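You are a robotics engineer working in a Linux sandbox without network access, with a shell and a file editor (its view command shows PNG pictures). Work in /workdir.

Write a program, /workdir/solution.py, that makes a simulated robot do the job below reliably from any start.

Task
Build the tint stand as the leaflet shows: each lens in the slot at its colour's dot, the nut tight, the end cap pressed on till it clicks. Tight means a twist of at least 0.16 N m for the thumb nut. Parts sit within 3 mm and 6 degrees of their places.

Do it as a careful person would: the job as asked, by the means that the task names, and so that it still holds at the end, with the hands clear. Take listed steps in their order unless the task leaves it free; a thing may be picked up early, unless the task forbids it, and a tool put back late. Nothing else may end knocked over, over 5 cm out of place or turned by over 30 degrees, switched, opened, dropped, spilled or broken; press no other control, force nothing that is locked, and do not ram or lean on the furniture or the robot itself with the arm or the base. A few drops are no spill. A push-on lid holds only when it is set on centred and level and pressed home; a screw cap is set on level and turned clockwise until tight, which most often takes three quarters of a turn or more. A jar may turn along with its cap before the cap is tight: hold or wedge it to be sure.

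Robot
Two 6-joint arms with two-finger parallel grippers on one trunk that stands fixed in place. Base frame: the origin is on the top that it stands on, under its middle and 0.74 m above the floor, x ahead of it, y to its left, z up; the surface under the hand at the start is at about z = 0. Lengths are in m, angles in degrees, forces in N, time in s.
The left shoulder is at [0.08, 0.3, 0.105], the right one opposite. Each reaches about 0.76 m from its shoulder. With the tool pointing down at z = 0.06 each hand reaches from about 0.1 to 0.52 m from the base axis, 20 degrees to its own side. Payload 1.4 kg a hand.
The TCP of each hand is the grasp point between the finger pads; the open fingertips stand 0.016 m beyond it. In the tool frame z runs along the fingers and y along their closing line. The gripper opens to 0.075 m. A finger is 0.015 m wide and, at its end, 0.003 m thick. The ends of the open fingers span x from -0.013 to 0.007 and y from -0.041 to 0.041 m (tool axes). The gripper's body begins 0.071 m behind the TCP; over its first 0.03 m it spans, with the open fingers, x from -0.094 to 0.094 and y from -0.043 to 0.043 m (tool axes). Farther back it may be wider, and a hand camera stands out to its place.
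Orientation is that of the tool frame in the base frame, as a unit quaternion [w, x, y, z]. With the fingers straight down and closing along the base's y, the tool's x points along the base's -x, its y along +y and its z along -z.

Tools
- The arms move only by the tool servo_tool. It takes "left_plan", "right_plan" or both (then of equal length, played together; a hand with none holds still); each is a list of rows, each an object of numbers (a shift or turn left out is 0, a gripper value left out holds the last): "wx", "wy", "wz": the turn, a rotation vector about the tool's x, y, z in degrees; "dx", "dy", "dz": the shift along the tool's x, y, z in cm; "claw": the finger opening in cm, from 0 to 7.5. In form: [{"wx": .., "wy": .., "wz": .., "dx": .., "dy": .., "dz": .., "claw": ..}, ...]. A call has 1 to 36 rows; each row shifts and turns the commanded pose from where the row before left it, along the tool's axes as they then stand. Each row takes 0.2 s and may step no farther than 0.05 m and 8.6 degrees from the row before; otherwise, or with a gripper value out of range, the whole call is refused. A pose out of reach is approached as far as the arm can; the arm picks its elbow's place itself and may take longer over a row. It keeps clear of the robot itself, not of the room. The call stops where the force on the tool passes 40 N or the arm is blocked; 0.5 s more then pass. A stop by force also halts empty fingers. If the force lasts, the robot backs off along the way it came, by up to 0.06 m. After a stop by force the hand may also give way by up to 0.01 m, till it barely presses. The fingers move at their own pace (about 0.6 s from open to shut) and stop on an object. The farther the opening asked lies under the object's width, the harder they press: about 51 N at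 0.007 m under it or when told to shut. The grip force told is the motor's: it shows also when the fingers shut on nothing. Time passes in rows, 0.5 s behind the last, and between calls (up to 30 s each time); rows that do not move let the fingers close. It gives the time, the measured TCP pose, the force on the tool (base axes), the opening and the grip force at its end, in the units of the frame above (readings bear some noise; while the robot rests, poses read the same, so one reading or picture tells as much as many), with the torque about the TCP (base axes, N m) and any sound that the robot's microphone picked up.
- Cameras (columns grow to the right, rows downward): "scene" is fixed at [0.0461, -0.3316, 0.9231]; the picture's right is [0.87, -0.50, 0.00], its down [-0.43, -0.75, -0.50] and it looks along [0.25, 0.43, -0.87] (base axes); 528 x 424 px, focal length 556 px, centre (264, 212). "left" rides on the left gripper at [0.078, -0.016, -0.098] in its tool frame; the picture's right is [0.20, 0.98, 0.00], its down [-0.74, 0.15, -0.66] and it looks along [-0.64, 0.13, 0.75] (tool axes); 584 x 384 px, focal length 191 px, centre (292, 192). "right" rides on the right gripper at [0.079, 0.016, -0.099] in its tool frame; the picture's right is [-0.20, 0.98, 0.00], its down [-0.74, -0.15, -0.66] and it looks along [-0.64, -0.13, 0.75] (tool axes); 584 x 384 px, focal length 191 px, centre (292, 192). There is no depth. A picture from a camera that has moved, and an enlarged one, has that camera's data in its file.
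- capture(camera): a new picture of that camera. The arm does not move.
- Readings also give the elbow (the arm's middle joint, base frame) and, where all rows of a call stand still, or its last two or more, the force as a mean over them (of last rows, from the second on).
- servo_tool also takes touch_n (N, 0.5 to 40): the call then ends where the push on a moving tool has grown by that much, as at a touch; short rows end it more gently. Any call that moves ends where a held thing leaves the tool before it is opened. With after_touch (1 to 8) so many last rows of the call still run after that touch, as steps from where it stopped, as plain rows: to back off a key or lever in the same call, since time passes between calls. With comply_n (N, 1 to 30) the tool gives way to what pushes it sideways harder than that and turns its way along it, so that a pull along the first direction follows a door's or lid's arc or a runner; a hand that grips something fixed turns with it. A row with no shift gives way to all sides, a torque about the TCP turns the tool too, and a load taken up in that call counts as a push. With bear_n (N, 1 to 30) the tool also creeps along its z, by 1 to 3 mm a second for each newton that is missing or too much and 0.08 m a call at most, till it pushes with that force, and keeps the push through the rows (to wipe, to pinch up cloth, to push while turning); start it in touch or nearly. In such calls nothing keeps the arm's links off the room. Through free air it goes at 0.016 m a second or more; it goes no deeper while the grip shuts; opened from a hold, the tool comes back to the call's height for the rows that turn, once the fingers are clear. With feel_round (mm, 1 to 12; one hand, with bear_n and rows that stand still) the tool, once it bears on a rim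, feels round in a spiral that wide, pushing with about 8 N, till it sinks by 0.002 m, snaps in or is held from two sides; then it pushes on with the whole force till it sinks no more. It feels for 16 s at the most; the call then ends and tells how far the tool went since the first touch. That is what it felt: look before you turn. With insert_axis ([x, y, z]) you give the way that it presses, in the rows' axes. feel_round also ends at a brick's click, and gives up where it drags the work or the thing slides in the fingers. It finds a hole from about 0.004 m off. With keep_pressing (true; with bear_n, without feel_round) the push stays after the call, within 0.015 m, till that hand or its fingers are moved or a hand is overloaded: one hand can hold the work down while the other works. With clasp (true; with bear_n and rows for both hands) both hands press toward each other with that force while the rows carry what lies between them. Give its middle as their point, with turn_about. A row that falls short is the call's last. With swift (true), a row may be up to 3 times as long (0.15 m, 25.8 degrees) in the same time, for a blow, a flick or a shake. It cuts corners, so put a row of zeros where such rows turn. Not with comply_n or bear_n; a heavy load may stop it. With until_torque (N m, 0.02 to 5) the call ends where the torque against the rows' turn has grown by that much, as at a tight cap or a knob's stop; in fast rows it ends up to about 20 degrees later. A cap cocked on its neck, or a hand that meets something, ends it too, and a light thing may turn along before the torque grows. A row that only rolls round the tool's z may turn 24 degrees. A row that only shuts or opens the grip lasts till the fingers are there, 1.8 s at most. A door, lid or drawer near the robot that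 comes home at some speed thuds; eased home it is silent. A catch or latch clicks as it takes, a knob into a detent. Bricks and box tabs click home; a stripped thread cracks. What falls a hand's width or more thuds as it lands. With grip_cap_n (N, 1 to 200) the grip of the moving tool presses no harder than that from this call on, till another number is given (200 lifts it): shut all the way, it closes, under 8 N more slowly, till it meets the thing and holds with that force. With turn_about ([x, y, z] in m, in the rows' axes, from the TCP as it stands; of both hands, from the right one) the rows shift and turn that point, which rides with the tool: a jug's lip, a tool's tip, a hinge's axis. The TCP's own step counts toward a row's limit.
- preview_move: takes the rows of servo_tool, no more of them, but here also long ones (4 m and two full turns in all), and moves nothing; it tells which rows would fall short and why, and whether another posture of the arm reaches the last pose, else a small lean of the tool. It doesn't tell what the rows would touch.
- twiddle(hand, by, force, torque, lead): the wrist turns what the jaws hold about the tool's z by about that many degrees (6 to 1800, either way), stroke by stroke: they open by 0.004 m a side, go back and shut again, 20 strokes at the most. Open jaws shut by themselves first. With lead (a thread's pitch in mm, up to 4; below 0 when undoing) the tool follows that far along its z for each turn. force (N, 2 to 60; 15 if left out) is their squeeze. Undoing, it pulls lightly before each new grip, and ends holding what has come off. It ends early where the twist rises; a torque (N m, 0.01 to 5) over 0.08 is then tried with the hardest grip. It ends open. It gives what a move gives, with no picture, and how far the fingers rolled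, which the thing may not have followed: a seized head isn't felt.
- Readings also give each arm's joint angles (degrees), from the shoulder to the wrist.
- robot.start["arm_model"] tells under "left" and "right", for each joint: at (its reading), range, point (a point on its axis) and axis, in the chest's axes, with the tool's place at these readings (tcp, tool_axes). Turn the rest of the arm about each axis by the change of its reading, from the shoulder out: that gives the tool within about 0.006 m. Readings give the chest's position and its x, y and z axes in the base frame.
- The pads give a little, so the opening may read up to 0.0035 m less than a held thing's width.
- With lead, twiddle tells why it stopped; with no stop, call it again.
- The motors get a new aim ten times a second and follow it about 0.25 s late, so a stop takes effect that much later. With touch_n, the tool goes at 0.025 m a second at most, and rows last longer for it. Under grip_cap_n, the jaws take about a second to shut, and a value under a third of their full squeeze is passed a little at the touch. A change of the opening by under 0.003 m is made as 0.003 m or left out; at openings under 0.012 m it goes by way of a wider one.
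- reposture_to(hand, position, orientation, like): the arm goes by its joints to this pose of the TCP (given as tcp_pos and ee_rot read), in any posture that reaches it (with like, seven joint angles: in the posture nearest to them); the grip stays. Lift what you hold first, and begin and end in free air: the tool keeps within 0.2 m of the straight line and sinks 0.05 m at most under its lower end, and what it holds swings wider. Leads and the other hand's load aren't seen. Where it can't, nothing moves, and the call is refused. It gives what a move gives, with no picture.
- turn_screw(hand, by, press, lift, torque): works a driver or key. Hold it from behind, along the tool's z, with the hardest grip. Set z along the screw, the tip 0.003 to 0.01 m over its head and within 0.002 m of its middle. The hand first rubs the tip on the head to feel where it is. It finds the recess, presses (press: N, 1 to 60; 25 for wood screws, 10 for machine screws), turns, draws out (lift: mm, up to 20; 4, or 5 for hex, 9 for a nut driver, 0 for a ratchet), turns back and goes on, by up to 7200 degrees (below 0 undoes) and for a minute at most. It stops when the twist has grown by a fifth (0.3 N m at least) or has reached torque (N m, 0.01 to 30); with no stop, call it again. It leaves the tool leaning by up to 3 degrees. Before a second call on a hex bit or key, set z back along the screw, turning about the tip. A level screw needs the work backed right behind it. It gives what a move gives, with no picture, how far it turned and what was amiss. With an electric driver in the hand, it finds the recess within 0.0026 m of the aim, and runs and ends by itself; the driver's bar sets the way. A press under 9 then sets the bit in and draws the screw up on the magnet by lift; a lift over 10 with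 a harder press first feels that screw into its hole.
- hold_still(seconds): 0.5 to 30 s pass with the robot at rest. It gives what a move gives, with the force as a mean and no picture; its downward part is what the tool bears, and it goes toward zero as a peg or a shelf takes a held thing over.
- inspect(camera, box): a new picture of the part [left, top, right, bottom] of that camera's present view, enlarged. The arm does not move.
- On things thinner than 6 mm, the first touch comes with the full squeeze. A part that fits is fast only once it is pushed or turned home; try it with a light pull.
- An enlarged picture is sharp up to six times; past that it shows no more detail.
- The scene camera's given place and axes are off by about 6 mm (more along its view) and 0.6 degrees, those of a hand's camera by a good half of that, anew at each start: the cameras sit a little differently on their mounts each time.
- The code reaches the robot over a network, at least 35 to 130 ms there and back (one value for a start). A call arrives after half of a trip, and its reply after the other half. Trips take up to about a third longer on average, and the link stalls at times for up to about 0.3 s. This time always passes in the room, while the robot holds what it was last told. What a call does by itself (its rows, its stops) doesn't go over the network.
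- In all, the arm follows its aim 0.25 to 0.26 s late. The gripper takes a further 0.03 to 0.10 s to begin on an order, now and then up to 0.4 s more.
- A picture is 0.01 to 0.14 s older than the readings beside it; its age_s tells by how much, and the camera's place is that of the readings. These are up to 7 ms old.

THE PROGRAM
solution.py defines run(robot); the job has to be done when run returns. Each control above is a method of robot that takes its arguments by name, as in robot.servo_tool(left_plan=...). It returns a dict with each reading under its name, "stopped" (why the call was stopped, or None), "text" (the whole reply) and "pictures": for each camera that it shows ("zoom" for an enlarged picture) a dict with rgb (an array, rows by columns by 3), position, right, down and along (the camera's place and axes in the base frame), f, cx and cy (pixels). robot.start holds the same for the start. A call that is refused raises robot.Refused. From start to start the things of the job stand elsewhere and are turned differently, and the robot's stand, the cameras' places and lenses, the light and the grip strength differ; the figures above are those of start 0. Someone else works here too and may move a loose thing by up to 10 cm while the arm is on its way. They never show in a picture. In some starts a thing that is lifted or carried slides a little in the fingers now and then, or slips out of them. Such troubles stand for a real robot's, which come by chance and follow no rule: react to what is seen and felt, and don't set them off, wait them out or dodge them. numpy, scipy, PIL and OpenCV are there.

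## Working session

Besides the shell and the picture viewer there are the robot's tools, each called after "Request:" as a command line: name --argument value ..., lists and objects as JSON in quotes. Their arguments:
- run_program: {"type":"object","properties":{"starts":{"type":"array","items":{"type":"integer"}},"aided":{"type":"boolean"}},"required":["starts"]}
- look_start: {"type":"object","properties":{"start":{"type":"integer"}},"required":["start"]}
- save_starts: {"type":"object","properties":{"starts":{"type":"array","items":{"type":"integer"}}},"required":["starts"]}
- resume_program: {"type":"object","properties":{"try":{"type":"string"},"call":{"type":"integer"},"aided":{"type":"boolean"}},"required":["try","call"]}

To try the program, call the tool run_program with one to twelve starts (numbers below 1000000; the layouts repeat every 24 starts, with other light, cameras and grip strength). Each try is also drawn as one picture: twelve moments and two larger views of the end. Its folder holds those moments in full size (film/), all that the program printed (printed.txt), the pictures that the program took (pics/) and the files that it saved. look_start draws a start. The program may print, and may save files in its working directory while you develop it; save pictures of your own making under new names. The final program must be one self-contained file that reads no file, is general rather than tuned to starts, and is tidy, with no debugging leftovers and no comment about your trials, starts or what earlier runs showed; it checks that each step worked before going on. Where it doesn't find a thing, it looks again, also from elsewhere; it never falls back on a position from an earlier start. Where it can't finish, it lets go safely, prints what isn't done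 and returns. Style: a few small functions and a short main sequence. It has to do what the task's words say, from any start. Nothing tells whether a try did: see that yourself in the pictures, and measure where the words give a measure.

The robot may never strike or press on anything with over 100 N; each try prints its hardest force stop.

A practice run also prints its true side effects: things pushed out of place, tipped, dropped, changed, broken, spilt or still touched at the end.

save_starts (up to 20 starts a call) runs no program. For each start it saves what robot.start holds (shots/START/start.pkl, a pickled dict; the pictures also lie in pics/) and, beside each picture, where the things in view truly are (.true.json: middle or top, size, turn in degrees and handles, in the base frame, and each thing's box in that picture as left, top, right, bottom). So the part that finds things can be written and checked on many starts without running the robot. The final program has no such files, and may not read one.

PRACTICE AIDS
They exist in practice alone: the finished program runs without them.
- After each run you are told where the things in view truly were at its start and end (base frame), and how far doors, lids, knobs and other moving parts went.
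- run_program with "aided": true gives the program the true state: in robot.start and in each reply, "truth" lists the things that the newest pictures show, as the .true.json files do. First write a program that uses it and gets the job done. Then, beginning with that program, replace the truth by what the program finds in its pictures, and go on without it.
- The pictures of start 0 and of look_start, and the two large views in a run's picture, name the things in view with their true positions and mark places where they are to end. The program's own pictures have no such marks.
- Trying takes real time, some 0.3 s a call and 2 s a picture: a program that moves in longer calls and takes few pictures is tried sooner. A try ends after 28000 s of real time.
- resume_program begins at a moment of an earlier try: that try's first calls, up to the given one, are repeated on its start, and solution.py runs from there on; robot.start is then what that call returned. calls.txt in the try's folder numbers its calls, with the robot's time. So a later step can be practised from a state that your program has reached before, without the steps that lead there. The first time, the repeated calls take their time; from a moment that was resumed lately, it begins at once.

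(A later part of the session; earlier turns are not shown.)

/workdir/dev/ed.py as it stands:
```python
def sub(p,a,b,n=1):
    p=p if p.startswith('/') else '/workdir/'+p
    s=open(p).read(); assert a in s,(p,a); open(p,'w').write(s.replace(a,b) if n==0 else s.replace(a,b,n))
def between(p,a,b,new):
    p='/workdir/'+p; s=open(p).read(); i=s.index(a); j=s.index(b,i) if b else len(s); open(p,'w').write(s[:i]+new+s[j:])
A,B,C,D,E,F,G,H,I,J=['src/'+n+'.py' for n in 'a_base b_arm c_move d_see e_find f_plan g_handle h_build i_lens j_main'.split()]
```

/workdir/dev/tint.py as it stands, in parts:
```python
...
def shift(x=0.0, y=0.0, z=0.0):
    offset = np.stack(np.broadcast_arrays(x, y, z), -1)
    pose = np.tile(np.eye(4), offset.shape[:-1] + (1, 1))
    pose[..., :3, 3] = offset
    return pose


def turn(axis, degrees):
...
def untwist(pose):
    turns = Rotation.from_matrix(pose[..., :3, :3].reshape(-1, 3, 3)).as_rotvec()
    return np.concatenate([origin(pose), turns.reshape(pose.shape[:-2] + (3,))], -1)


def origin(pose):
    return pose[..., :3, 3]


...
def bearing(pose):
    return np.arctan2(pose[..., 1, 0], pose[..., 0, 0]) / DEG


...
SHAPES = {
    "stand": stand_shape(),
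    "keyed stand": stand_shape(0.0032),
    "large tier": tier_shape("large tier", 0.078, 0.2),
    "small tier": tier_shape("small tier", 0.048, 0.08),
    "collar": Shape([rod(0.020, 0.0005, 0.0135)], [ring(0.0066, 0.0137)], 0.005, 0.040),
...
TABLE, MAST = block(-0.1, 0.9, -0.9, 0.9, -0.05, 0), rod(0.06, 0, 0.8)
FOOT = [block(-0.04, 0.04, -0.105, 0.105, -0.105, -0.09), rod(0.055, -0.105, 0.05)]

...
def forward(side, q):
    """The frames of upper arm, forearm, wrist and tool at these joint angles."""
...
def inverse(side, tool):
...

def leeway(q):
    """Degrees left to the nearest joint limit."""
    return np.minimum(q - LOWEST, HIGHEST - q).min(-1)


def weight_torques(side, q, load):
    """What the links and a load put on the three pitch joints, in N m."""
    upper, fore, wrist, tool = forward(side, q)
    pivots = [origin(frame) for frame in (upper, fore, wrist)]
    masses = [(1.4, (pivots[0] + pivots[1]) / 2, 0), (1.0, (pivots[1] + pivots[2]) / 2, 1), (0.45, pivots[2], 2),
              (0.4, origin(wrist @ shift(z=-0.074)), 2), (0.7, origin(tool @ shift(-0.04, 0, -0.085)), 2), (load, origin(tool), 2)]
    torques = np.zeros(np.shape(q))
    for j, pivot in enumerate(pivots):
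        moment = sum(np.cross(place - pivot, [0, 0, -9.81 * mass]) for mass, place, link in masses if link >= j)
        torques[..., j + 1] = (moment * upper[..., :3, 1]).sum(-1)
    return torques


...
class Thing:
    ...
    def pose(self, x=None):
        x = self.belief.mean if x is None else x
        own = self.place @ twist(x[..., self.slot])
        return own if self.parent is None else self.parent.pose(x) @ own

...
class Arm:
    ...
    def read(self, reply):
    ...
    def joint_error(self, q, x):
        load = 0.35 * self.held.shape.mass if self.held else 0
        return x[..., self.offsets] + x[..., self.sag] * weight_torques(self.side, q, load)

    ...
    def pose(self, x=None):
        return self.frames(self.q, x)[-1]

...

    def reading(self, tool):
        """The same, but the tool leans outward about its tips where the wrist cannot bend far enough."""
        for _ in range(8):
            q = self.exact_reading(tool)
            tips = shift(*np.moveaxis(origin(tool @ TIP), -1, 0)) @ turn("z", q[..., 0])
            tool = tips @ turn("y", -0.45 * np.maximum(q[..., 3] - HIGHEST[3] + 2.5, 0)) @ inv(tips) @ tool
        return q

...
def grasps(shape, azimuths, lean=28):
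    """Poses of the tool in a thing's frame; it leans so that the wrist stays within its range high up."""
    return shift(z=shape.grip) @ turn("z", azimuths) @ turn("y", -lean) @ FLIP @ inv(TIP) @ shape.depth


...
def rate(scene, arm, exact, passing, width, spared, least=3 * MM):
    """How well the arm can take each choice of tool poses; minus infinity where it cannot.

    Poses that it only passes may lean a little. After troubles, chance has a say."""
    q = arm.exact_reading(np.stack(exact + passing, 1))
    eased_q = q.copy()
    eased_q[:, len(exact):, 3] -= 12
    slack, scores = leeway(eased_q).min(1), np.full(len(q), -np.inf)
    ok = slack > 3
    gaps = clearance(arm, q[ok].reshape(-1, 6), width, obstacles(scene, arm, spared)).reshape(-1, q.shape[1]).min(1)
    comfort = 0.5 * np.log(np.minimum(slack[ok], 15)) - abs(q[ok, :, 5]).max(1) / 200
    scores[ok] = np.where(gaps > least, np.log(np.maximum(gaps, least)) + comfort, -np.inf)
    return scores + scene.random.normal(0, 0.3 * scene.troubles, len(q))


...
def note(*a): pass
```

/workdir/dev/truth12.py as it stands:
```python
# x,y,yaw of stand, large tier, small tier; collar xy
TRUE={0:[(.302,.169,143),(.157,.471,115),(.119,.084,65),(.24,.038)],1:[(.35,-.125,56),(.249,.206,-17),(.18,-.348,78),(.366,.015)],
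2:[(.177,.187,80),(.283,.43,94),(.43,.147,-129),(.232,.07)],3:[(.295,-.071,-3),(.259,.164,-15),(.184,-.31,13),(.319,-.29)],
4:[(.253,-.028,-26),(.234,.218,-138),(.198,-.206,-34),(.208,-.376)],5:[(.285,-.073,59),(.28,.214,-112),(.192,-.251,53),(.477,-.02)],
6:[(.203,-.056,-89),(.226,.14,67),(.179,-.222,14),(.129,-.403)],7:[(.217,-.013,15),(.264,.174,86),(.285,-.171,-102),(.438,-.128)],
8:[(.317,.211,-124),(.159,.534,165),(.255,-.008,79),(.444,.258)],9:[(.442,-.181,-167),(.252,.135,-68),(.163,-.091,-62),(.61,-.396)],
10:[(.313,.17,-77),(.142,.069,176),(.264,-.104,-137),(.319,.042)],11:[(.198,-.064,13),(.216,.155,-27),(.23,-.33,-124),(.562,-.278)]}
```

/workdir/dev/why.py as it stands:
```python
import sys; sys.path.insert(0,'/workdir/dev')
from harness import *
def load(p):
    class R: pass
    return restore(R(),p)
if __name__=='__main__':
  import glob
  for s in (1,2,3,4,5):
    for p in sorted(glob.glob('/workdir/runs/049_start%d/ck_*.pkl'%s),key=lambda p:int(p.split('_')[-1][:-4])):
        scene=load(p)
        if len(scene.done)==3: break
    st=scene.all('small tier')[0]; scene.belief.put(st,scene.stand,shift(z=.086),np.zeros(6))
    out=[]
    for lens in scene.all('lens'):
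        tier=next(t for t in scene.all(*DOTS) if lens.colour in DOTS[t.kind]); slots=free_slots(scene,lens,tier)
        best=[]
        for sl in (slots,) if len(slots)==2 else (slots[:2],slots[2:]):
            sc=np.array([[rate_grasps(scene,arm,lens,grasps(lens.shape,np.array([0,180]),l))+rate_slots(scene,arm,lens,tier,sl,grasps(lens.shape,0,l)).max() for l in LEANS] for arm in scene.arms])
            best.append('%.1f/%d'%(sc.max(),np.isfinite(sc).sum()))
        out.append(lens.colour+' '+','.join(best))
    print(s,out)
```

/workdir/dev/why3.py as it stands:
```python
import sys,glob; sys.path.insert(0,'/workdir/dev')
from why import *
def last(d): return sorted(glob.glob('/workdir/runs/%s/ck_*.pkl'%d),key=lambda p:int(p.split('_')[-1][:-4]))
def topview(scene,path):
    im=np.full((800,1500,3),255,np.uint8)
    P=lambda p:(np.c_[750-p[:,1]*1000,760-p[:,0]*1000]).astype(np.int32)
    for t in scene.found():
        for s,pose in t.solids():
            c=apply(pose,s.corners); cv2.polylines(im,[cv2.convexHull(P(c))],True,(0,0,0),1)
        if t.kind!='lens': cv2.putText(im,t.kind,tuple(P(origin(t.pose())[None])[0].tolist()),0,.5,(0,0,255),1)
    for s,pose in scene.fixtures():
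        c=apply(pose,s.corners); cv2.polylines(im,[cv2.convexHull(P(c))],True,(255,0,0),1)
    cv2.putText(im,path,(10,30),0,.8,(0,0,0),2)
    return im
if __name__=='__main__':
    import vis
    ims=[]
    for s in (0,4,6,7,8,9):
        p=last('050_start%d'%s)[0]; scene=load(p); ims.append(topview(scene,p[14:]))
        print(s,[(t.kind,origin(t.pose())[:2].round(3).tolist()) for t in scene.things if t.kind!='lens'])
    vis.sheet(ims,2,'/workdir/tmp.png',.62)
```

```bash
cd /workdir && for s in 10 11; do ls runs/0*_start$s/ck_* | head -4; done; cat > tmp.py <<'EOF'
import sys,glob,re; sys.path.insert(0,'/workdir/dev')
from why3 import *
L={}
src={0:'050_start0',1:'049_start1',2:'050_start2',3:'050_start3',4:'050_start4',5:'049_start5',6:'050_start6',7:'050_start7',8:'050_start8',9:'050_start9',10:'032_start10',11:'032_start11'}
from truth12 import TRUE
for s,d in src.items():
    try: scene=load(last(d)[0])
    except Exception as e: print(s,'ERR',e); continue
    lay=[]
    for t in scene.things:
        if t.kind=='lens': continue
        p=t.pose(); lay.append([t.kind,*origin(p)[:2].round(3).tolist(),round(float(bearing(p)))])
    # originals of those moved
    log=open('/workdir/runs/%s/log.txt'%d).read()
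    small={}
    for m in re.finditer(r"small \[ ?(-?[\d.]+) +(-?[\d.]+) .*?\] (\{.*\})",log.split('station')[0]):
        k=eval(m[3]); k=max(k,key=k.get) if max(k.values())>.55 else None
        if k: small.setdefault(k,[]).append((float(m[1]),float(m[2])))
    for e in lay:
        if e[0] in small and small[e[0]]: e[1:3]=small[e[0]].pop(0)
        if e[0]=='stand': e[1:]=[*TRUE[s][0][:2],TRUE[s][0][2]-90]
        if e[0]=='large tier': e[1:3]=TRUE[s][1][:2]
        if e[0]=='small tier': e[1:3]=TRUE[s][2][:2]
    cols=[l.colour for l in scene.all('lens')]
    L[s]=(lay,cols); print(s,lay,cols)
    far=[]
    for l in scene.all('lens'):
        o=origin(l.pose())[:2]; b=np.array([.06,.3*np.sign(o[1]+1e-9)]); far.append((round(float(norm(o-b)),3),round(float((bearing(l.pose())-np.degrees(np.arctan2(*(o-b)[::-1])))%180))))
    print('   ',sorted(far)[-4:])
pickle.dump(L,open('/workdir/dev/layouts.pkl','wb'))
EOF
python3 tmp.py
```

```text
runs/032_start10/ck_116.pkl
runs/032_start10/ck_138.pkl
runs/032_start10/ck_74.pkl
runs/032_start11/ck_117.pkl
runs/032_start11/ck_137.pkl
runs/032_start11/ck_159.pkl
runs/033_start11/ck_159.pkl
0 [['large tier', 0.157, 0.471, 24], ['small tier', 0.119, 0.084, -25], ['rack', 0.449, -0.138, 91], ['rack', 0.413, 0.38, 114], ['stand', 0.302, 0.169, 53], ['leaflet', 0.529, 0.098, -3], ['collar', 0.227, 0.034, -15], ['spacer', 0.308, -0.094, -38], ['spacer', 0.137, -0.138, 0], ['drum', 0.462, 0.149, 0], ['nut', 0.335, -0.185, 0], ['cap', 0.301, -0.281, 0]] ['red', 'brown', 'teal', 'purple', 'yellow', 'grey', 'grey', 'green', 'pink', 'orange', 'brown', 'blue']
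    [(0.425, 60), (0.427, 77), (0.444, 69), (0.468, 63)]
1 [['large tier', 0.249, 0.206, -108], ['small tier', 0.18, -0.348, -12], ['rack', 0.457, 0.097, 94], ['rack', 0.463, -0.344, 67], ['stand', 0.35, -0.125, -34], ['leaflet', 0.527, 0.013, -3], ['collar', 0.357, 0.016, 0], ['spacer', 0.144, -0.195, 0], ['spacer', 0.299, -0.519, 0], ['drum', 0.536, 0.297, 0], ['nut', 0.312, -0.277, 0], ['cap', 0.285, -0.426, 0]] ['grey', 'green', 'pink', 'orange', 'brown', 'blue', 'red', 'brown', 'teal', 'purple', 'yellow', 'grey']
    [(0.448, 67), (0.459, 129), (0.466, 119), (0.498, 125)]
2 [['large tier', 0.283, 0.43, 5], ['small tier', 0.43, 0.147, 141], ['rack', 0.423, 0.457, 87], ['rack', 0.475, -0.075, 88], ['stand', 0.177, 0.187, -10], ['leaflet', 0.537, 0.155, 1], ['collar', 0.232, 0.077, 105], ['spacer', 0.315, 0.157, 0], ['spacer', 0.283, -0.29, 0], ['drum', 0.557, 0.463, 0], ['nut', 0.296, 0.014, 53], ['cap', 0.344, -0.113, 0]] ['purple', 'green', 'pink', 'yellow', 'brown', 'blue', 'red', 'brown', 'teal', 'grey', 'orange', 'grey']
    [(0.467, 67), (0.485, 52), (0.493, 61), (0.523, 55)]
3 [['large tier', 0.259, 0.164, -104], ['small tier', 0.184, -0.31, -76], ['rack', 0.423, 0.304, 90], ['rack', 0.509, -0.3, 105], ['stand', 0.295, -0.071, -93], ['leaflet', 0.51, 0.082, 2], ['collar', 0.312, -0.284, 0], ['spacer', 0.149, 0.033, 45], ['spacer', 0.375, -0.477, 0], ['drum', 0.203, 0.334, 0], ['nut', 0.405, -0.171, 0], ['cap', 0.268, -0.367, 0]] ['grey', 'green', 'pink', 'orange', 'brown', 'blue', 'red', 'brown', 'teal', 'purple', 'yellow', 'grey']
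    [(0.444, 113), (0.461, 97), (0.472, 104), (0.489, 110)]
4 [['large tier', 0.234, 0.218, 134], ['small tier', 0.198, -0.206, -122], ['rack', 0.447, 0.215, 80], ['rack', 0.472, -0.273, 89], ['stand', 0.253, -0.028, -116], ['leaflet', 0.538, -0.023, 0], ['collar', 0.222, -0.376, 0], ['spacer', 0.357, -0.172, 0], ['spacer', 0.546, -0.282, 0], ['drum', 0.472, 0.024, 0], ['nut', 0.355, -0.242, 0], ['cap', 0.335, -0.402, 0]] ['grey', 'green', 'pink', 'orange', 'brown', 'blue', 'red', 'brown', 'teal', 'purple', 'yellow', 'grey']
    [(0.427, 100), (0.436, 93), (0.437, 86), (0.445, 78)]
5 [['large tier', 0.28, 0.214, 157], ['small tier', 0.192, -0.251, -39], ['rack', 0.471, 0.143, 90], ['rack', 0.462, -0.4, 121], ['stand', 0.285, -0.073, -31], ['leaflet', 0.528, -0.065, -1], ['collar', 0.473, -0.026, 0], ['spacer', 0.424, -0.14, 0], ['spacer', 0.223, -0.402, 0], ['drum', 0.147, -0.021, -53], ['nut', 0.415, -0.218, 0], ['cap', 0.269, -0.427, 0]] ['grey', 'green', 'pink', 'brown', 'brown', 'blue', 'red', 'orange', 'teal', 'purple', 'yellow', 'grey']
    [(0.447, 103), (0.463, 110), (0.473, 138), (0.486, 116)]
6 [['large tier', 0.226, 0.14, -24], ['small tier', 0.179, -0.222, -77], ['rack', 0.351, -0.26, 107], ['rack', 0.408, 0.233, 90], ['stand', 0.203, -0.056, -179], ['leaflet', 0.472, -0.1, 2], ['collar', 0.127, -0.404, 0], ['spacer', 0.182, -0.488, 0], ['spacer', 0.268, -0.376, 0], ['drum', 0.379, -0.03, 0], ['nut', 0.196, -0.321, 0], ['cap', 0.353, -0.401, 0]] ['red', 'yellow', 'teal', 'purple', 'orange', 'grey', 'grey', 'green', 'pink', 'brown', 'brown', 'blue']
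    [(0.347, 111), (0.372, 91), (0.378, 100), (0.392, 109)]
7 [['large tier', 0.264, 0.174, -5], ['small tier', 0.285, -0.171, 168], ['rack', 0.442, 0.248, 79], ['rack', 0.419, -0.321, 75], ['stand', 0.217, -0.013, -75], ['leaflet', 0.515, 0.002, 1], ['collar', 0.439, -0.118, 0], ['spacer', 0.209, -0.283, 0], ['spacer', 0.286, -0.449, 0], ['drum', 0.372, -0.045, 0], ['nut', 0.154, -0.298, 0], ['cap', 0.237, -0.331, 0]] ['grey', 'green', 'pink', 'brown', 'brown', 'blue', 'red', 'orange', 'teal', 'purple', 'yellow', 'grey']
    [(0.398, 71), (0.409, 87), (0.41, 95), (0.417, 79)]
8 [['large tier', 0.159, 0.534, 74], ['small tier', 0.255, -0.008, -43], ['rack', 0.488, -0.025, 102], ['rack', 0.392, 0.522, 64], ['stand', 0.317, 0.211, -214], ['leaflet', 0.533, 0.329, 1], ['collar', 0.438, 0.248, 0], ['spacer', 0.472, 0.115, 0], ['spacer', 0.331, -0.08, 0], ['drum', 0.467, 0.643, 0], ['nut', 0.363, -0.001, 0], ['cap', 0.221, -0.106, 0]] ['red', 'brown', 'teal', 'purple', 'yellow', 'grey', 'grey', 'green', 'pink', 'orange', 'brown', 'blue']
    [(0.487, 68), (0.512, 133), (0.515, 76), (0.531, 70)]
9 [['large tier', 0.252, 0.135, -158], ['small tier', 0.163, -0.091, 128], ['rack', 0.423, 0.22, 90], ['rack', 0.416, -0.384, 91], ['stand', 0.442, -0.181, -257], ['leaflet', 0.538, -0.132, -1], ['collar', 0.61, -0.398, 0], ['spacer', 0.346, -0.063, 0], ['spacer', 0.277, -0.185, 0], ['drum', 0.442, 0.085, 0], ['nut', 0.332, -0.418, 0], ['cap', 0.219, -0.482, 0]] ['grey', 'green', 'pink', 'orange', 'brown', 'blue', 'red', 'brown', 'teal', 'purple', 'yellow', 'grey']
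    [(0.389, 103), (0.396, 102), (0.406, 111), (0.411, 110)]
10 [['large tier', 0.142, 0.069, 85], ['small tier', 0.264, -0.104, 133], ['rack', 0.427, -0.125, 87], ['rack', 0.394, 0.395, 88], ['stand', 0.313, 0.17, -167], ['leaflet', 0.487, 0.076, 2], ['collar', 0.327, 0.05, 0], ['spacer', 0.182, -0.21, 0], ['spacer', 0.105, -0.074, 0], ['drum', 0.143, 0.221, 0], ['nut', 0.351, -0.199, 0], ['cap', 0.366, -0.28, 0]] ['red', 'brown', 'teal', 'purple', 'yellow', 'grey', 'grey', 'green', 'pink', 'orange', 'brown', 'blue']
    [(0.404, 70), (0.418, 53), (0.428, 63), (0.457, 56)]
11 [['large tier', 0.216, 0.155, -119], ['small tier', 0.23, -0.33, 145], ['rack', 0.468, 0.297, 76], ['rack', 0.42, -0.31, 89], ['stand', 0.198, -0.064, -77], ['leaflet', 0.537, 0.0, -2], ['collar', 0.559, -0.276, 0], ['spacer', 0.37, -0.103, 0], ['spacer', 0.428, -0.427, 0], ['drum', 0.429, 0.081, 0], ['nut', 0.337, -0.376, 0], ['cap', 0.333, -0.309, 0]] ['grey', 'green', 'pink', 'orange', 'brown', 'blue', 'red', 'brown', 'teal', 'purple', 'yellow', 'grey']
    [(0.403, 67), (0.422, 85), (0.431, 77), (0.448, 70)]
```

```bash
cd /workdir && cat > tmp.py <<'EOF'
import sys; sys.path.insert(0,'/workdir/dev')
from harness import *
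sh=SHAPES['lens']
for err in (0,3):
  for tilt in (0,5,8):
    out=[]
    for ang in (90,80,70,60,50):
        best=(0,)
        for lean in (-14,0,14,28,42,54,64):
            for az in (0,180):
                for t in {tilt,-tilt}:
                    r=np.arange(.44,.66,.002)
                    tool=shift(.06+r,.3,.006)@turn('z',ang)@turn('x',t)@grasps(sh,az,lean)
                    q=inverse(1,tool); q2=inverse(1,shift(z=.028)@tool); q3=inverse(1,tool@sh.back)
                    good=(norm(origin(forward(1,q)[-1])-origin(tool),axis=1)<1e-4)
                    q[:,3]+=err; q2[:,3]+=err-12; q3[:,3]+=err-12
                    ok=good&(leeway(q)>3)&(leeway(q2)>3)&(leeway(q3)>3)
                    if ok.any() and r[ok].max()>best[0]: best=(round(float(r[ok].max()),3),lean,q[ok][-1].round().astype(int).tolist())
        out.append((ang,*best))
    print('err',err,'tilt',tilt); [print('   ',o) for o in out]
EOF
python3 tmp.py
```

```text
err 0 tilt 0
    (90, 0.478, 0, [-5, 53, 44, 84, 0, -85])
    (80, 0.496, 42, [-10, 56, 42, 83, 42, 90])
    (70, 0.55, 64, [-15, 62, 40, 68, 64, 79])
    (60, 0.606, 64, [-13, 65, 37, 47, 59, 55])
    (50, 0.648, 64, [-11, 67, 35, 33, 52, 38])
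err 0 tilt 5
    (90, 0.508, 0, [5, 55, 40, 80, 0, 85])
    (80, 0.524, -14, [-10, 57, 39, 78, 14, -90])
    (70, 0.574, 64, [-14, 63, 39, 62, 63, 77])
    (60, 0.626, 64, [-12, 65, 36, 43, 58, 55])
    (50, 0.66, 64, [-10, 65, 39, 28, 50, 40])
err 0 tilt 8
    (90, 0.524, 0, [5, 55, 40, 77, -1, 85])
    (80, 0.54, -14, [-9, 58, 39, 75, 14, -91])
    (70, 0.59, 64, [-14, 64, 36, 59, 62, 76])
    (60, 0.638, 64, [-12, 66, 36, 40, 56, 56])
    (50, 0.66, 64, [-10, 62, 47, 22, 48, 42])
err 3 tilt 0
    (90, 0.472, 0, [-6, 50, 48, 85, 0, -84])
    (80, 0.494, -14, [-10, 55, 44, 85, 14, -90])
    (70, 0.55, 64, [-15, 62, 40, 71, 64, 79])
    (60, 0.606, 64, [-13, 65, 37, 50, 59, 55])
    (50, 0.648, 64, [-11, 67, 35, 36, 52, 38])
err 3 tilt 5
    (90, 0.508, 0, [5, 55, 40, 83, 0, 85])
    (80, 0.524, -14, [-10, 57, 39, 81, 14, -90])
    (70, 0.574, 64, [-14, 63, 39, 65, 63, 77])
    (60, 0.626, 64, [-12, 65, 36, 46, 58, 55])
    (50, 0.66, 64, [-10, 65, 39, 31, 50, 40])
err 3 tilt 8
    (90, 0.524, 0, [5, 55, 40, 80, -1, 85])
    (80, 0.54, -14, [-9, 58, 39, 78, 14, -91])
    (70, 0.59, 64, [-14, 64, 36, 62, 62, 76])
    (60, 0.638, 64, [-12, 66, 36, 43, 56, 56])
    (50, 0.66, 64, [-10, 62, 47, 25, 48, 42])
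```

```bash
cd /workdir && cp -r src src_050 && cat > tmp.py <<'EOF'
import sys; sys.path.insert(0,'/workdir/dev')
from ed import *
between(A,'def leeway(q):','def weight_torques','')
sub(A,"rod(0.055, -0.105, 0.05)]","rod(0.068, -0.105, 0.05)]")
sub(B,'''    def reading(self, tool):''','''    def leeway(self, q):
        """Degrees left to each joint's limits, which hold for its reading and for its true angle."""
        true = q + self.joint_error(q, self.belief.mean)
        return np.minimum(np.minimum(q, true) - LOWEST, HIGHEST - np.maximum(q, true))

    def allowed(self, q):
        """Whether the robot's own check of its body lets the arm take these readings."""
        tools = np.r_[self.sent[None], forward(self.side, np.linspace(self.aim, q, 5)[1:])[-1]]
        rows = [dict(zip(ROW_KEYS, step)) for step in (untwist(inv(tools[:-1]) @ tools[1:]) * ROW_UNITS).tolist()]
        text = self.robot.preview_move(**{self.name + "_plan": rows})["text"]
        note("preview", q.round(), text[:200])
        return "row 4" not in text

    def reading(self, tool):''')
sub(B,'''-0.45 * np.maximum(q[..., 3] - HIGHEST[3] + 2.5, 0))''','''0.45 * np.minimum(self.leeway(q)[..., 3] - 2.5, 0))''')
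sub(F,'''    eased_q = q.copy()
    eased_q[:, len(exact):, 3] -= 12
    slack, scores = leeway(eased_q).min(1), np.full(len(q), -np.inf)
''','''    leeway = arm.leeway(q)
    leeway[:, len(exact):, 3] += 12
    slack, scores = leeway.min((1, 2)), np.full(len(q), -np.inf)
''')
open('/workdir/'+F).read()
EOF
python3 tmp.py; grep -n "leeway" src/*.py; grep -h -A3 -i "fall short" runs/05*/printed.txt | head
```

```text
src/b_arm.py:67:def leeway(q):
src/f_plan.py:50:    slack, scores = leeway(eased_q).min(1), np.full(len(q), -np.inf)
a [ -0. -27. 149.  59.  -0.   0.] left hand would fall short: row 5 (row 5: the arm would meet the robot's body; short by 0.074 m and 6.0 degrees; no clear posture reaches the last pose from here; it does with the tool turned by [21.0, 21.0, 0.0] degrees about the base axes)
b [ 26. -38. 153.  65.  -0.  64.] left hand would fall short: row 5 (row 5: the arm would meet the robot's body; short by 0.03 m and 8.0 degrees; no clear posture reaches the last pose from here; it does with the tool turned by [0.0, 15.0, 0.0] degrees about the base axes)
c [ -0.  -2. 139.  63.  -0.   0.] left hand would fall short: row 5 (row 5: the arm would meet the robot's body; short by 0.029 m and 4.0 degrees; no clear posture reaches the last pose from here; it does with the tool turned by [0.0, 15.0, 0.0] degrees about the base axes)
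d [ 56. -19. 144.  55.  -0.   1.] left hand would fall short: row 5 (row 5: the arm would meet the robot's body; short by 0.046 m and 8.0 degrees; no clear posture reaches the last pose from here; it does with the tool turned by [-3.0, 15.0, 0.0] degrees about the base axes)
e [ 56.   4. 132.  63.  -0.   1.] every row is in reach
f [10. 39. 86. 10. -0. -0.] every row is in reach
g [10. 56. 48. 48. -0. -0.] every row is in reachTraceback (most recent call last):
  File "/workdir/tmp.py", line 3, in <module>
    between(A,'def leeway(q):','def weight_torques','')
    ~~~~~~~^^^^^^^^^^^^^^^^^^^^^^^^^^^^^^^^^^^^^^^^^^^^
  File "/workdir/dev/ed.py", line 5, in between
    p='/workdir/'+p; s=open(p).read(); i=s.index(a); j=s.index(b,i) if b else len(s); open(p,'w').write(s[:i]+new+s[j:])
                                         ~~~~~~~^^^
ValueError: substring not found
```

```bash
cd /workdir; ls; wc -l src/*.py; cat dev/ed.py; cat dev/build.py; cat dev/full.py
```

```text
dev
mont.py
pics
runs
shots
solution.py
src
src_050
start0
tmp.png
tmp.py
v.png
  235 src/a_base.py
  158 src/b_arm.py
  166 src/c_move.py
  223 src/d_see.py
  207 src/e_find.py
   96 src/f_plan.py
  176 src/g_handle.py
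  259 src/h_build.py
   94 src/i_lens.py
   70 src/j_main.py
 1684 total
def sub(p,a,b,n=1):
    p=p if p.startswith('/') else '/workdir/'+p
    s=open(p).read(); assert a in s,(p,a); open(p,'w').write(s.replace(a,b) if n==0 else s.replace(a,b,n))
def between(p,a,b,new):
    p='/workdir/'+p; s=open(p).read(); i=s.index(a); j=s.index(b,i) if b else len(s); open(p,'w').write(s[:i]+new+s[j:])
A,B,C,D,E,F,G,H,I,J=['src/'+n+'.py' for n in 'a_base b_arm c_move d_see e_find f_plan g_handle h_build i_lens j_main'.split()]
import glob,re,sys
def source(dev=True):
    s=''.join(open(f).read() for f in sorted(glob.glob('/workdir/src/[a-z]_*.py')))
    if not dev: s=re.sub(r'(?m)^ *note\(.*\)\n','',s)
    return s
if __name__=='__main__':
    open('/workdir/dev/tint.py','w').write(source()+'\ndef note(*a): pass\n')
import sys; sys.path.insert(0,'/workdir/dev')
from harness import *
def run(robot):
    tint.run(begin(robot,4000))
```

```bash
cd /workdir; cat src/a_base.py src/b_arm.py
```

```text
"""Builds the tint stand as its leaflet shows.

The hand cameras find the parts by fitting their edges. One Kalman filter holds the poses of
all things together with the errors of both arms, so every picture also calibrates the arms.
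"""
import cv2
import numpy as np
from numpy.linalg import inv, norm
from scipy.optimize import linear_sum_assignment
from scipy.spatial import ConvexHull
from scipy.spatial.transform import Rotation

MM, DEG = 0.001, np.pi / 180


class Trouble(Exception):
    """A step did not work out."""


# ---------------------------------------------------------------- poses (4 x 4, also stacked)

def shift(x=0.0, y=0.0, z=0.0):
    offset = np.stack(np.broadcast_arrays(x, y, z), -1)
    pose = np.tile(np.eye(4), offset.shape[:-1] + (1, 1))
    pose[..., :3, 3] = offset
    return pose


def turn(axis, degrees):
    i, j = {"x": (1, 2), "y": (2, 0), "z": (0, 1)}[axis]
    angle = np.radians(degrees)
    pose = np.tile(np.eye(4), angle.shape + (1, 1))
    pose[..., i, i] = pose[..., j, j] = np.cos(angle)
    pose[..., j, i], pose[..., i, j] = np.sin(angle), -np.sin(angle)
    return pose


def twist(v):
    """The pose of a shift and a rotation vector."""
    v = np.array(v, float)
    pose = shift(v[..., 0], v[..., 1], v[..., 2])
    turns = Rotation.from_rotvec(v[..., 3:].reshape(-1, 3)).as_matrix()
    pose[..., :3, :3] = turns.reshape(v.shape[:-1] + (3, 3))
    return pose


def untwist(pose):
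    turns = Rotation.from_matrix(pose[..., :3, :3].reshape(-1, 3, 3)).as_rotvec()
    return np.concatenate([origin(pose), turns.reshape(pose.shape[:-2] + (3,))], -1)


def origin(pose):
    return pose[..., :3, 3]


def rotate(pose, vectors):
    return vectors @ pose[..., :3, :3].swapaxes(-1, -2)


def apply(pose, points):
    return rotate(pose, points) + origin(pose)[..., None, :]


def bearing(pose):
    return np.arctan2(pose[..., 1, 0], pose[..., 0, 0]) / DEG


def unit(v):
    return v / (norm(v, axis=-1, keepdims=True) + 1e-12)


def spread(across, up, tilt, yaw):
    """Standard deviations of a pose, from millimetres and degrees."""
    return np.array([across * MM, across * MM, up * MM, tilt * DEG, tilt * DEG, yaw * DEG])


HERE, FLIP = np.eye(4), turn("y", 180)


# ---------------------------------------------------------------- shapes

def circle(radius, x=0.0, y=0.0):
    angle = np.arange(48) * 7.5 * DEG
    return np.c_[x + radius * np.cos(angle), y + radius * np.sin(angle)]


def oblong(x0, x1, y0, y1):
    return np.array([(x0, y0), (x1, y0), (x1, y1), (x0, y1)])


def flatted(radius, flat):
    """A D section, its flat toward x."""
    angle = np.linspace(1, -1, 33) * (np.pi - np.arccos(flat / radius))
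    return radius * np.c_[-np.cos(angle), np.sin(angle)]


def level(section, z):
    return np.c_[section, np.full(len(section), z)]


def trace(corners, closed=True):
    """Edge points along a polyline, as rows of place and direction."""
    corners = np.array(corners, float)
    corners = np.r_[corners, corners[:1]] if closed else corners
    steps = np.diff(corners, axis=0)
    ends = np.r_[0, np.cumsum(norm(steps, axis=1))]
    count = int(np.clip(ends[-1] / (2 * MM), 2, 56))
    along = (np.arange(count) + 0.5) * ends[-1] / count
    i = np.searchsorted(ends, along) - 1
    return np.c_[corners[i] + unit(steps[i]) * (along - ends[i])[:, None], unit(steps[i])]


def moved(pose, edges):
    return np.concatenate([apply(pose, edges[:, :3]), rotate(pose, edges[:, 3:])], -1)


class Solid:
    """The convex hull of some corners."""

    def __init__(self, corners):
        self.corners = np.array(corners)
        self.planes = np.unique(ConvexHull(self.corners).equations.round(7), axis=0)
        self.middle = self.corners.mean(0, keepdims=True)
        self.radius = norm(self.corners - self.middle, axis=1).max()

    def heights(self, points):
        return points @ self.planes[:, :3].T + self.planes[:, 3]

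    def gap(self, other, poses):
        """A lower bound of the distance to another solid at these poses in this one's frame."""
        theirs = self.heights(apply(poses, other.corners)).min(-2).max(-1)
        mine = other.heights(apply(inv(poses), self.corners)).min(-2).max(-1)
        return np.maximum(theirs, mine)

    def hides(self, points, eye, grown):
        start, end = self.heights(points) - grown, self.heights(eye) - grown
        cross = start / (start - end + 1e-12)
        enter = np.where(start > end, cross, 0).max(1)
        leave = np.where(start > end, 1, cross).min(1)
        return (np.maximum(enter, 0) < leave) & (end.max() > 0)


class Prism(Solid):
    """A section drawn out along the z of a pose."""

    def __init__(self, section, low, high, pose=HERE):
        self.section, self.ends, self.pose = section, (low, high), pose
        coarse = section[::3] if len(section) == 48 else section
        super().__init__(apply(pose, np.r_[level(coarse, low), level(coarse, high)]))
        self.rims = [moved(pose, trace(level(section, z))) for z in self.ends]

    def sides(self, eye):
        """The two edges that bound its outline as seen from the eye."""
        eye = apply(inv(self.pose), eye)[0, :2] @ [1, 1j]
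        angle = np.angle((self.section @ [1, 1j] - eye) / -eye)
        return [moved(self.pose, trace([[*self.section[i], z] for z in self.ends], False))
                for i in (angle.argmin(), angle.argmax())]


def block(x0, x1, y0, y1, z0, z1):
    return Prism(oblong(x0, x1, y0, y1), z0, z1)


def rod(radius, low, high):
    return Prism(circle(radius), low, high)


def ring(radius, z, x=0.0):
    return trace(level(circle(radius, x), z))


class Shape:
    """Solids and the edges drawn on them; for parts also the grip's height, width and depth, and the way back from it."""

    def __init__(self, solids, marks=(), grip=0.0, width=0.0, mass=0.0, depth=0.0, back=0.06):
        self.solids, self.marks, self.mass = solids, list(marks), mass
        self.grip, self.width, self.depth, self.back = grip, width, shift(z=depth), shift(z=-back)
        self.corners = np.vstack([solid.corners for solid in solids])
        self.radius = norm(self.corners[:, :2], axis=1).max()
        self.height = max(points[:, 2].max() for points in [self.corners, *marks])

    def edges(self, eye):
        prisms = [solid for solid in self.solids if isinstance(solid, Prism)]
        return np.vstack(self.marks + [e for p in prisms for e in p.rims + p.sides(eye)])


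PLATE, SLOT_DEPTH, SHOULDER, STUD_TOP, LENS_MIDDLE = 0.014, 0.010, 0.168, 0.199, 0.0295
DOTS = {"large tier": ["red", "orange", "yellow", "green", "teal", "blue", "purple", "pink"],
        "small tier": ["grey", "brown", "grey", "brown"]}
SLOT_RADIUS, DOT_BEYOND = {"large tier": 0.06005, "small tier": 0.03105}, 0.00955
RACK_PLACES = [shift(x, y, 0.006) for y in (-0.024, 0.024) for x in (-0.058, 0, 0.058)]


def spokes(kind):
    return turn("z", np.linspace(0, 360, len(DOTS[kind]), endpoint=False))


def tier_shape(kind, radius, mass):
    slot = SLOT_RADIUS[kind]
    marks = np.r_[ring(0.00535, PLATE, slot + DOT_BEYOND),
                  trace(level(oblong(slot - 0.0023, slot + 0.0023, -0.0093, 0.0093), PLATE))]
    hole = trace(level(flatted(0.0063, 0.00355), 0.0299))
    return Shape([rod(radius, 0, PLATE), rod(0.0138, PLATE, 0.0299)],
                 [hole, *moved(spokes(kind), marks)], 0.019, 0.0276, mass)


def stand_shape(flat=None):
    """The shaft counts as round until its flat has been found."""
    shaft = flatted(0.006, flat) if flat else circle(0.006)
    corners = [trace([[*shaft[i], PLATE], [*shaft[i], SHOULDER]], False) for i in (0, -1) if flat]
    return Shape([rod(0.060, 0, 0.0117), Prism(shaft, PLATE, SHOULDER), rod(0.0038, SHOULDER + 2 * MM, 0.1973)],
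                 [ring(0.0583, PLATE), ring(0.003, STUD_TOP), *corners], 0.135, 0.0108, 1.3, 0.012)


def leaflet_shape():
    face = [(0, 0.211, 0.003), (0, -0.211, 0.003), (0.124, -0.211, 0.268), (0.124, 0.211, 0.268)]
    return Shape([Solid(face + [(0.2, 0.211, 0), (0.2, -0.211, 0)])],
                 [trace([face[i - 1], face[i]], False)[::2] for i in range(4)])


SHAPES = {
    "stand": stand_shape(),
    "keyed stand": stand_shape(0.0032),
    "large tier": tier_shape("large tier", 0.078, 0.2),
    "small tier": tier_shape("small tier", 0.048, 0.08),
    "collar": Shape([rod(0.020, 0.0005, 0.0135)], [ring(0.0066, 0.0137)], 0.005, 0.040),
    "spacer": Shape([rod(0.011, 0.0003, 0.0277)], [ring(0.0066, 0.0278)], 0.012, 0.022),
    "drum": Shape([rod(0.019, 0.0005, 0.0255)], [ring(0.0066, 0.0257)], 0.010, 0.038),
    "nut": Shape([rod(0.01406, 0.0042, 0.0153), rod(0.0075, 0, 0.0042)], [ring(0.0049, 0.0153)], 0.008, 0.0282),
    "cap": Shape([rod(0.0085, 0, 0.0127)], [ring(0.0055, 0.0157)], 0.0055, 0.017),
    "lens": Shape([Prism(circle(0.021), -0.002, 0.002, shift(z=LENS_MIDDLE) @ turn("x", 90)),
                   block(-0.009, 0.009, -0.002, 0.002, 0, 0.0105)], [], 0.037, 0.004, back=0.035),
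    "rack": Shape([block(-0.083, 0.083, -0.0385, 0.0385, 0, PLATE)]),
    "leaflet": leaflet_shape(),
}


# ---------------------------------------------------------------- the arms' build

SIDES = {"left": 1, "right": -1}
LOWEST, HIGHEST = np.array([-148, -88, 20, -88, -88, -118]), np.array([148, 118, 175, 88, 88, 118])
WRIST_TO_TOOL, TIP = FLIP @ shift(0.044, 0, 0.1662), shift(0.002, 0, 0.0145)
MOUNTS = {1: twist([0.0788, -0.016, -0.0995, -0.5995, -0.4883, 1.3038]),
          -1: twist([0.0788, 0.016, -0.0995, -0.5152, -0.6327, 1.6902])}
FINGER_PROFILE = [(0.0145, -0.004, 0.003), (-0.0135, -0.027, 0.008), (-0.038, -0.052, 0.018), (-0.056, -0.094, 0.024)]
LINKS = [block(-0.04, 0.04, -0.05, 0.05, 0.05, 0.3), block(-0.04, 0.28, -0.045, 0.045, -0.02, 0.1),
         block(-0.04, 0.04, -0.04, 0.04, -0.11, 0.04)]
HAND = [block(-0.096, 0.012, -0.044, 0.044, -0.085, -0.071), block(-0.093, -0.012, -0.032, 0.032, -0.2, -0.085),
        block(-0.012, 0.066, -0.025, 0.025, -0.135, -0.108)]
CAMERA_BODY = block(-0.014, 0.014, -0.014, 0.014, -0.03, 0.002)
TABLE, MAST = block(-0.1, 0.9, -0.9, 0.9, -0.05, 0), rod(0.06, 0, 0.8)
FOOT = [block(-0.04, 0.04, -0.105, 0.105, -0.105, -0.09), rod(0.055, -0.105, 0.05)]


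def finger_solids(sign):
    cuts = [level(oblong(back, 0.0065, 0, sign * thick), z) for z, back, thick in FINGER_PROFILE]
    carriage = block(-0.094, 0.008, -sign * 0.038, sign * 0.024, -0.071, -0.06)
    return [Solid(np.r_[a, b]) for a, b in zip(cuts, cuts[1:])] + [carriage]


FINGERS = {sign: finger_solids(sign) for sign in (1, -1)}


def fingers_shape(width):
    """The outline of the open fingertips as their own hand's camera sees it."""
    marks = []
    for sign in (1, -1):
        outer = [(0.0065, sign * (width / 2 + thick), z) for z, _, thick in FINGER_PROFILE[:3]]
        inner = [(back, sign * width / 2, z) for z, back, _ in FINGER_PROFILE[:2]]
        marks += [trace(outer, False), trace([(0.0065, sign * width / 2, 0.0145)] + inner, False)]
    return Shape([Solid(np.vstack(marks)[:, :3] - [0.01, 0, 0.002])], marks)


def arm_base(side):
    return shift(0.06, 0.3 * side, 0.105)


def forward(side, q):
    """The frames of upper arm, forearm, wrist and tool at these joint angles."""
    q = np.moveaxis(q, -1, 0)
    upper = arm_base(side) @ turn("z", q[0]) @ shift(0.02) @ turn("y", q[1])
    fore = upper @ shift(z=0.264) @ turn("y", q[2] - 90)
    wrist = fore @ shift(0.245, 0, 0.06) @ turn("y", q[3] - 90)
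    return upper, fore, wrist, wrist @ shift(z=-0.074) @ turn("x", q[4]) @ turn("z", q[5]) @ WRIST_TO_TOOL


def inverse(side, tool):
    wrist = inv(arm_base(side)) @ tool @ inv(WRIST_TO_TOOL)
    x, y, z = np.moveaxis(origin(wrist), -1, 0)
    pan = np.arctan2(y, x)
    m = turn("z", -pan / DEG) @ wrist
    pitch = np.arctan2(m[..., 0, 2], m[..., 2, 2])
    out, up = np.hypot(x, y) - 0.02 + 0.074 * np.sin(pitch), z + 0.074 * np.cos(pitch)
    a, b = 0.264, np.hypot(0.245, 0.06)
    bend = np.arccos(np.clip((out ** 2 + up ** 2 - a * a - b * b) / (2 * a * b), -1, 1))
    shoulder = np.arctan2(out, up) - np.arctan2(b * np.sin(bend), a + b * np.cos(bend))
    elbow = bend + np.arctan2(0.06, 0.245)
    return np.stack([pan, shoulder, elbow, pitch + np.pi - shoulder - elbow, np.arcsin(np.clip(-m[..., 1, 2], -1, 1)),
                     np.arctan2(m[..., 1, 0], m[..., 1, 1])], -1) / DEG


def leeway(q):
    """Degrees left to the nearest joint limit."""
    return np.minimum(q - LOWEST, HIGHEST - q).min(-1)


def weight_torques(side, q, load):
    """What the links and a load put on the three pitch joints, in N m."""
    upper, fore, wrist, tool = forward(side, q)
    pivots = [origin(frame) for frame in (upper, fore, wrist)]
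    masses = [(1.4, (pivots[0] + pivots[1]) / 2, 0), (1.0, (pivots[1] + pivots[2]) / 2, 1), (0.45, pivots[2], 2),
              (0.4, origin(wrist @ shift(z=-0.074)), 2), (0.7, origin(tool @ shift(-0.04, 0, -0.085)), 2), (load, origin(tool), 2)]
    torques = np.zeros(np.shape(q))
    for j, pivot in enumerate(pivots):
        moment = sum(np.cross(place - pivot, [0, 0, -9.81 * mass]) for mass, place, link in masses if link >= j)
        torques[..., j + 1] = (moment * upper[..., :3, 1]).sum(-1)
    return torques


# ---------------------------------------------------------------- what is believed

class Belief:
    """A Gaussian over the arms' errors and the things' poses."""

    def __init__(self):
        self.mean, self.cov = np.zeros(0), np.zeros((0, 0))

    def grow(self, sigma, mean=0.0):
        start = len(self.mean)
        self.mean = np.r_[self.mean, np.broadcast_to(mean, len(sigma))]
        self.cov = np.pad(self.cov, (0, len(sigma)))
        self.loosen(slice(start, None), sigma)
        return slice(start, len(self.mean))

    def saved(self):
        return self.mean.copy(), self.cov.copy()

    def loosen(self, slot, sigma, keep=1.0):
        self.mean[slot] *= keep
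        self.cov[slot] *= keep
        self.cov[:, slot] *= keep
        self.cov[slot, slot] += np.diag(np.square(sigma))

    @staticmethod
    def linearise(pose_of, x):
        """A pose that depends on the state, and the derivative of its twist."""
        pose = pose_of(x)
        return pose, untwist(inv(pose) @ pose_of(x + 1e-6 * np.eye(len(x)))).T / 1e-6

    def put(self, thing, parent, place, sigma):
        """Sets a thing at a place in its parent's frame; the place may depend on the state."""
        change = np.eye(len(self.mean))
        if callable(place):
            place, change[thing.slot] = self.linearise(place, self.mean)
        else:
            change[thing.slot] = 0
        self.cov = change @ self.cov @ change.T
        self.mean[thing.slot] = 0
        self.loosen(thing.slot, sigma)
        thing.parent, thing.place = parent, place

    def hand_over(self, thing, parent, sigma):
        """Leaves a thing where it is, but it moves with another parent from now on."""
        self.put(thing, parent, lambda x: inv(parent.pose(x)) @ thing.pose(x), sigma)


class Thing:
    """A part; place is None while it has not been found."""

    def __init__(self, belief, kind):
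        self.belief, self.kind, self.shape = belief, kind, SHAPES.get(kind)
        self.slot = belief.grow(np.zeros(6))
        self.parent = self.place = self.colour = None
        self.tint = np.zeros(3)

    def pose(self, x=None):
        x = self.belief.mean if x is None else x
        own = self.place @ twist(x[..., self.slot])
        return own if self.parent is None else self.parent.pose(x) @ own

    def known(self):
        return self.place is not None and (not isinstance(self.parent, Thing) or self.parent.known())

    def root(self):
        """The arm that carries it, or the thing on the table that it belongs to."""
        return self.parent.root() if isinstance(self.parent, Thing) else self.parent or self

    def solids(self, x=None):
        pose = self.pose(x)
        return [(solid, pose) for solid in self.shape.solids]

    def __str__(self):
        return f"{self.colour} {self.kind}" if self.colour else self.kind
```

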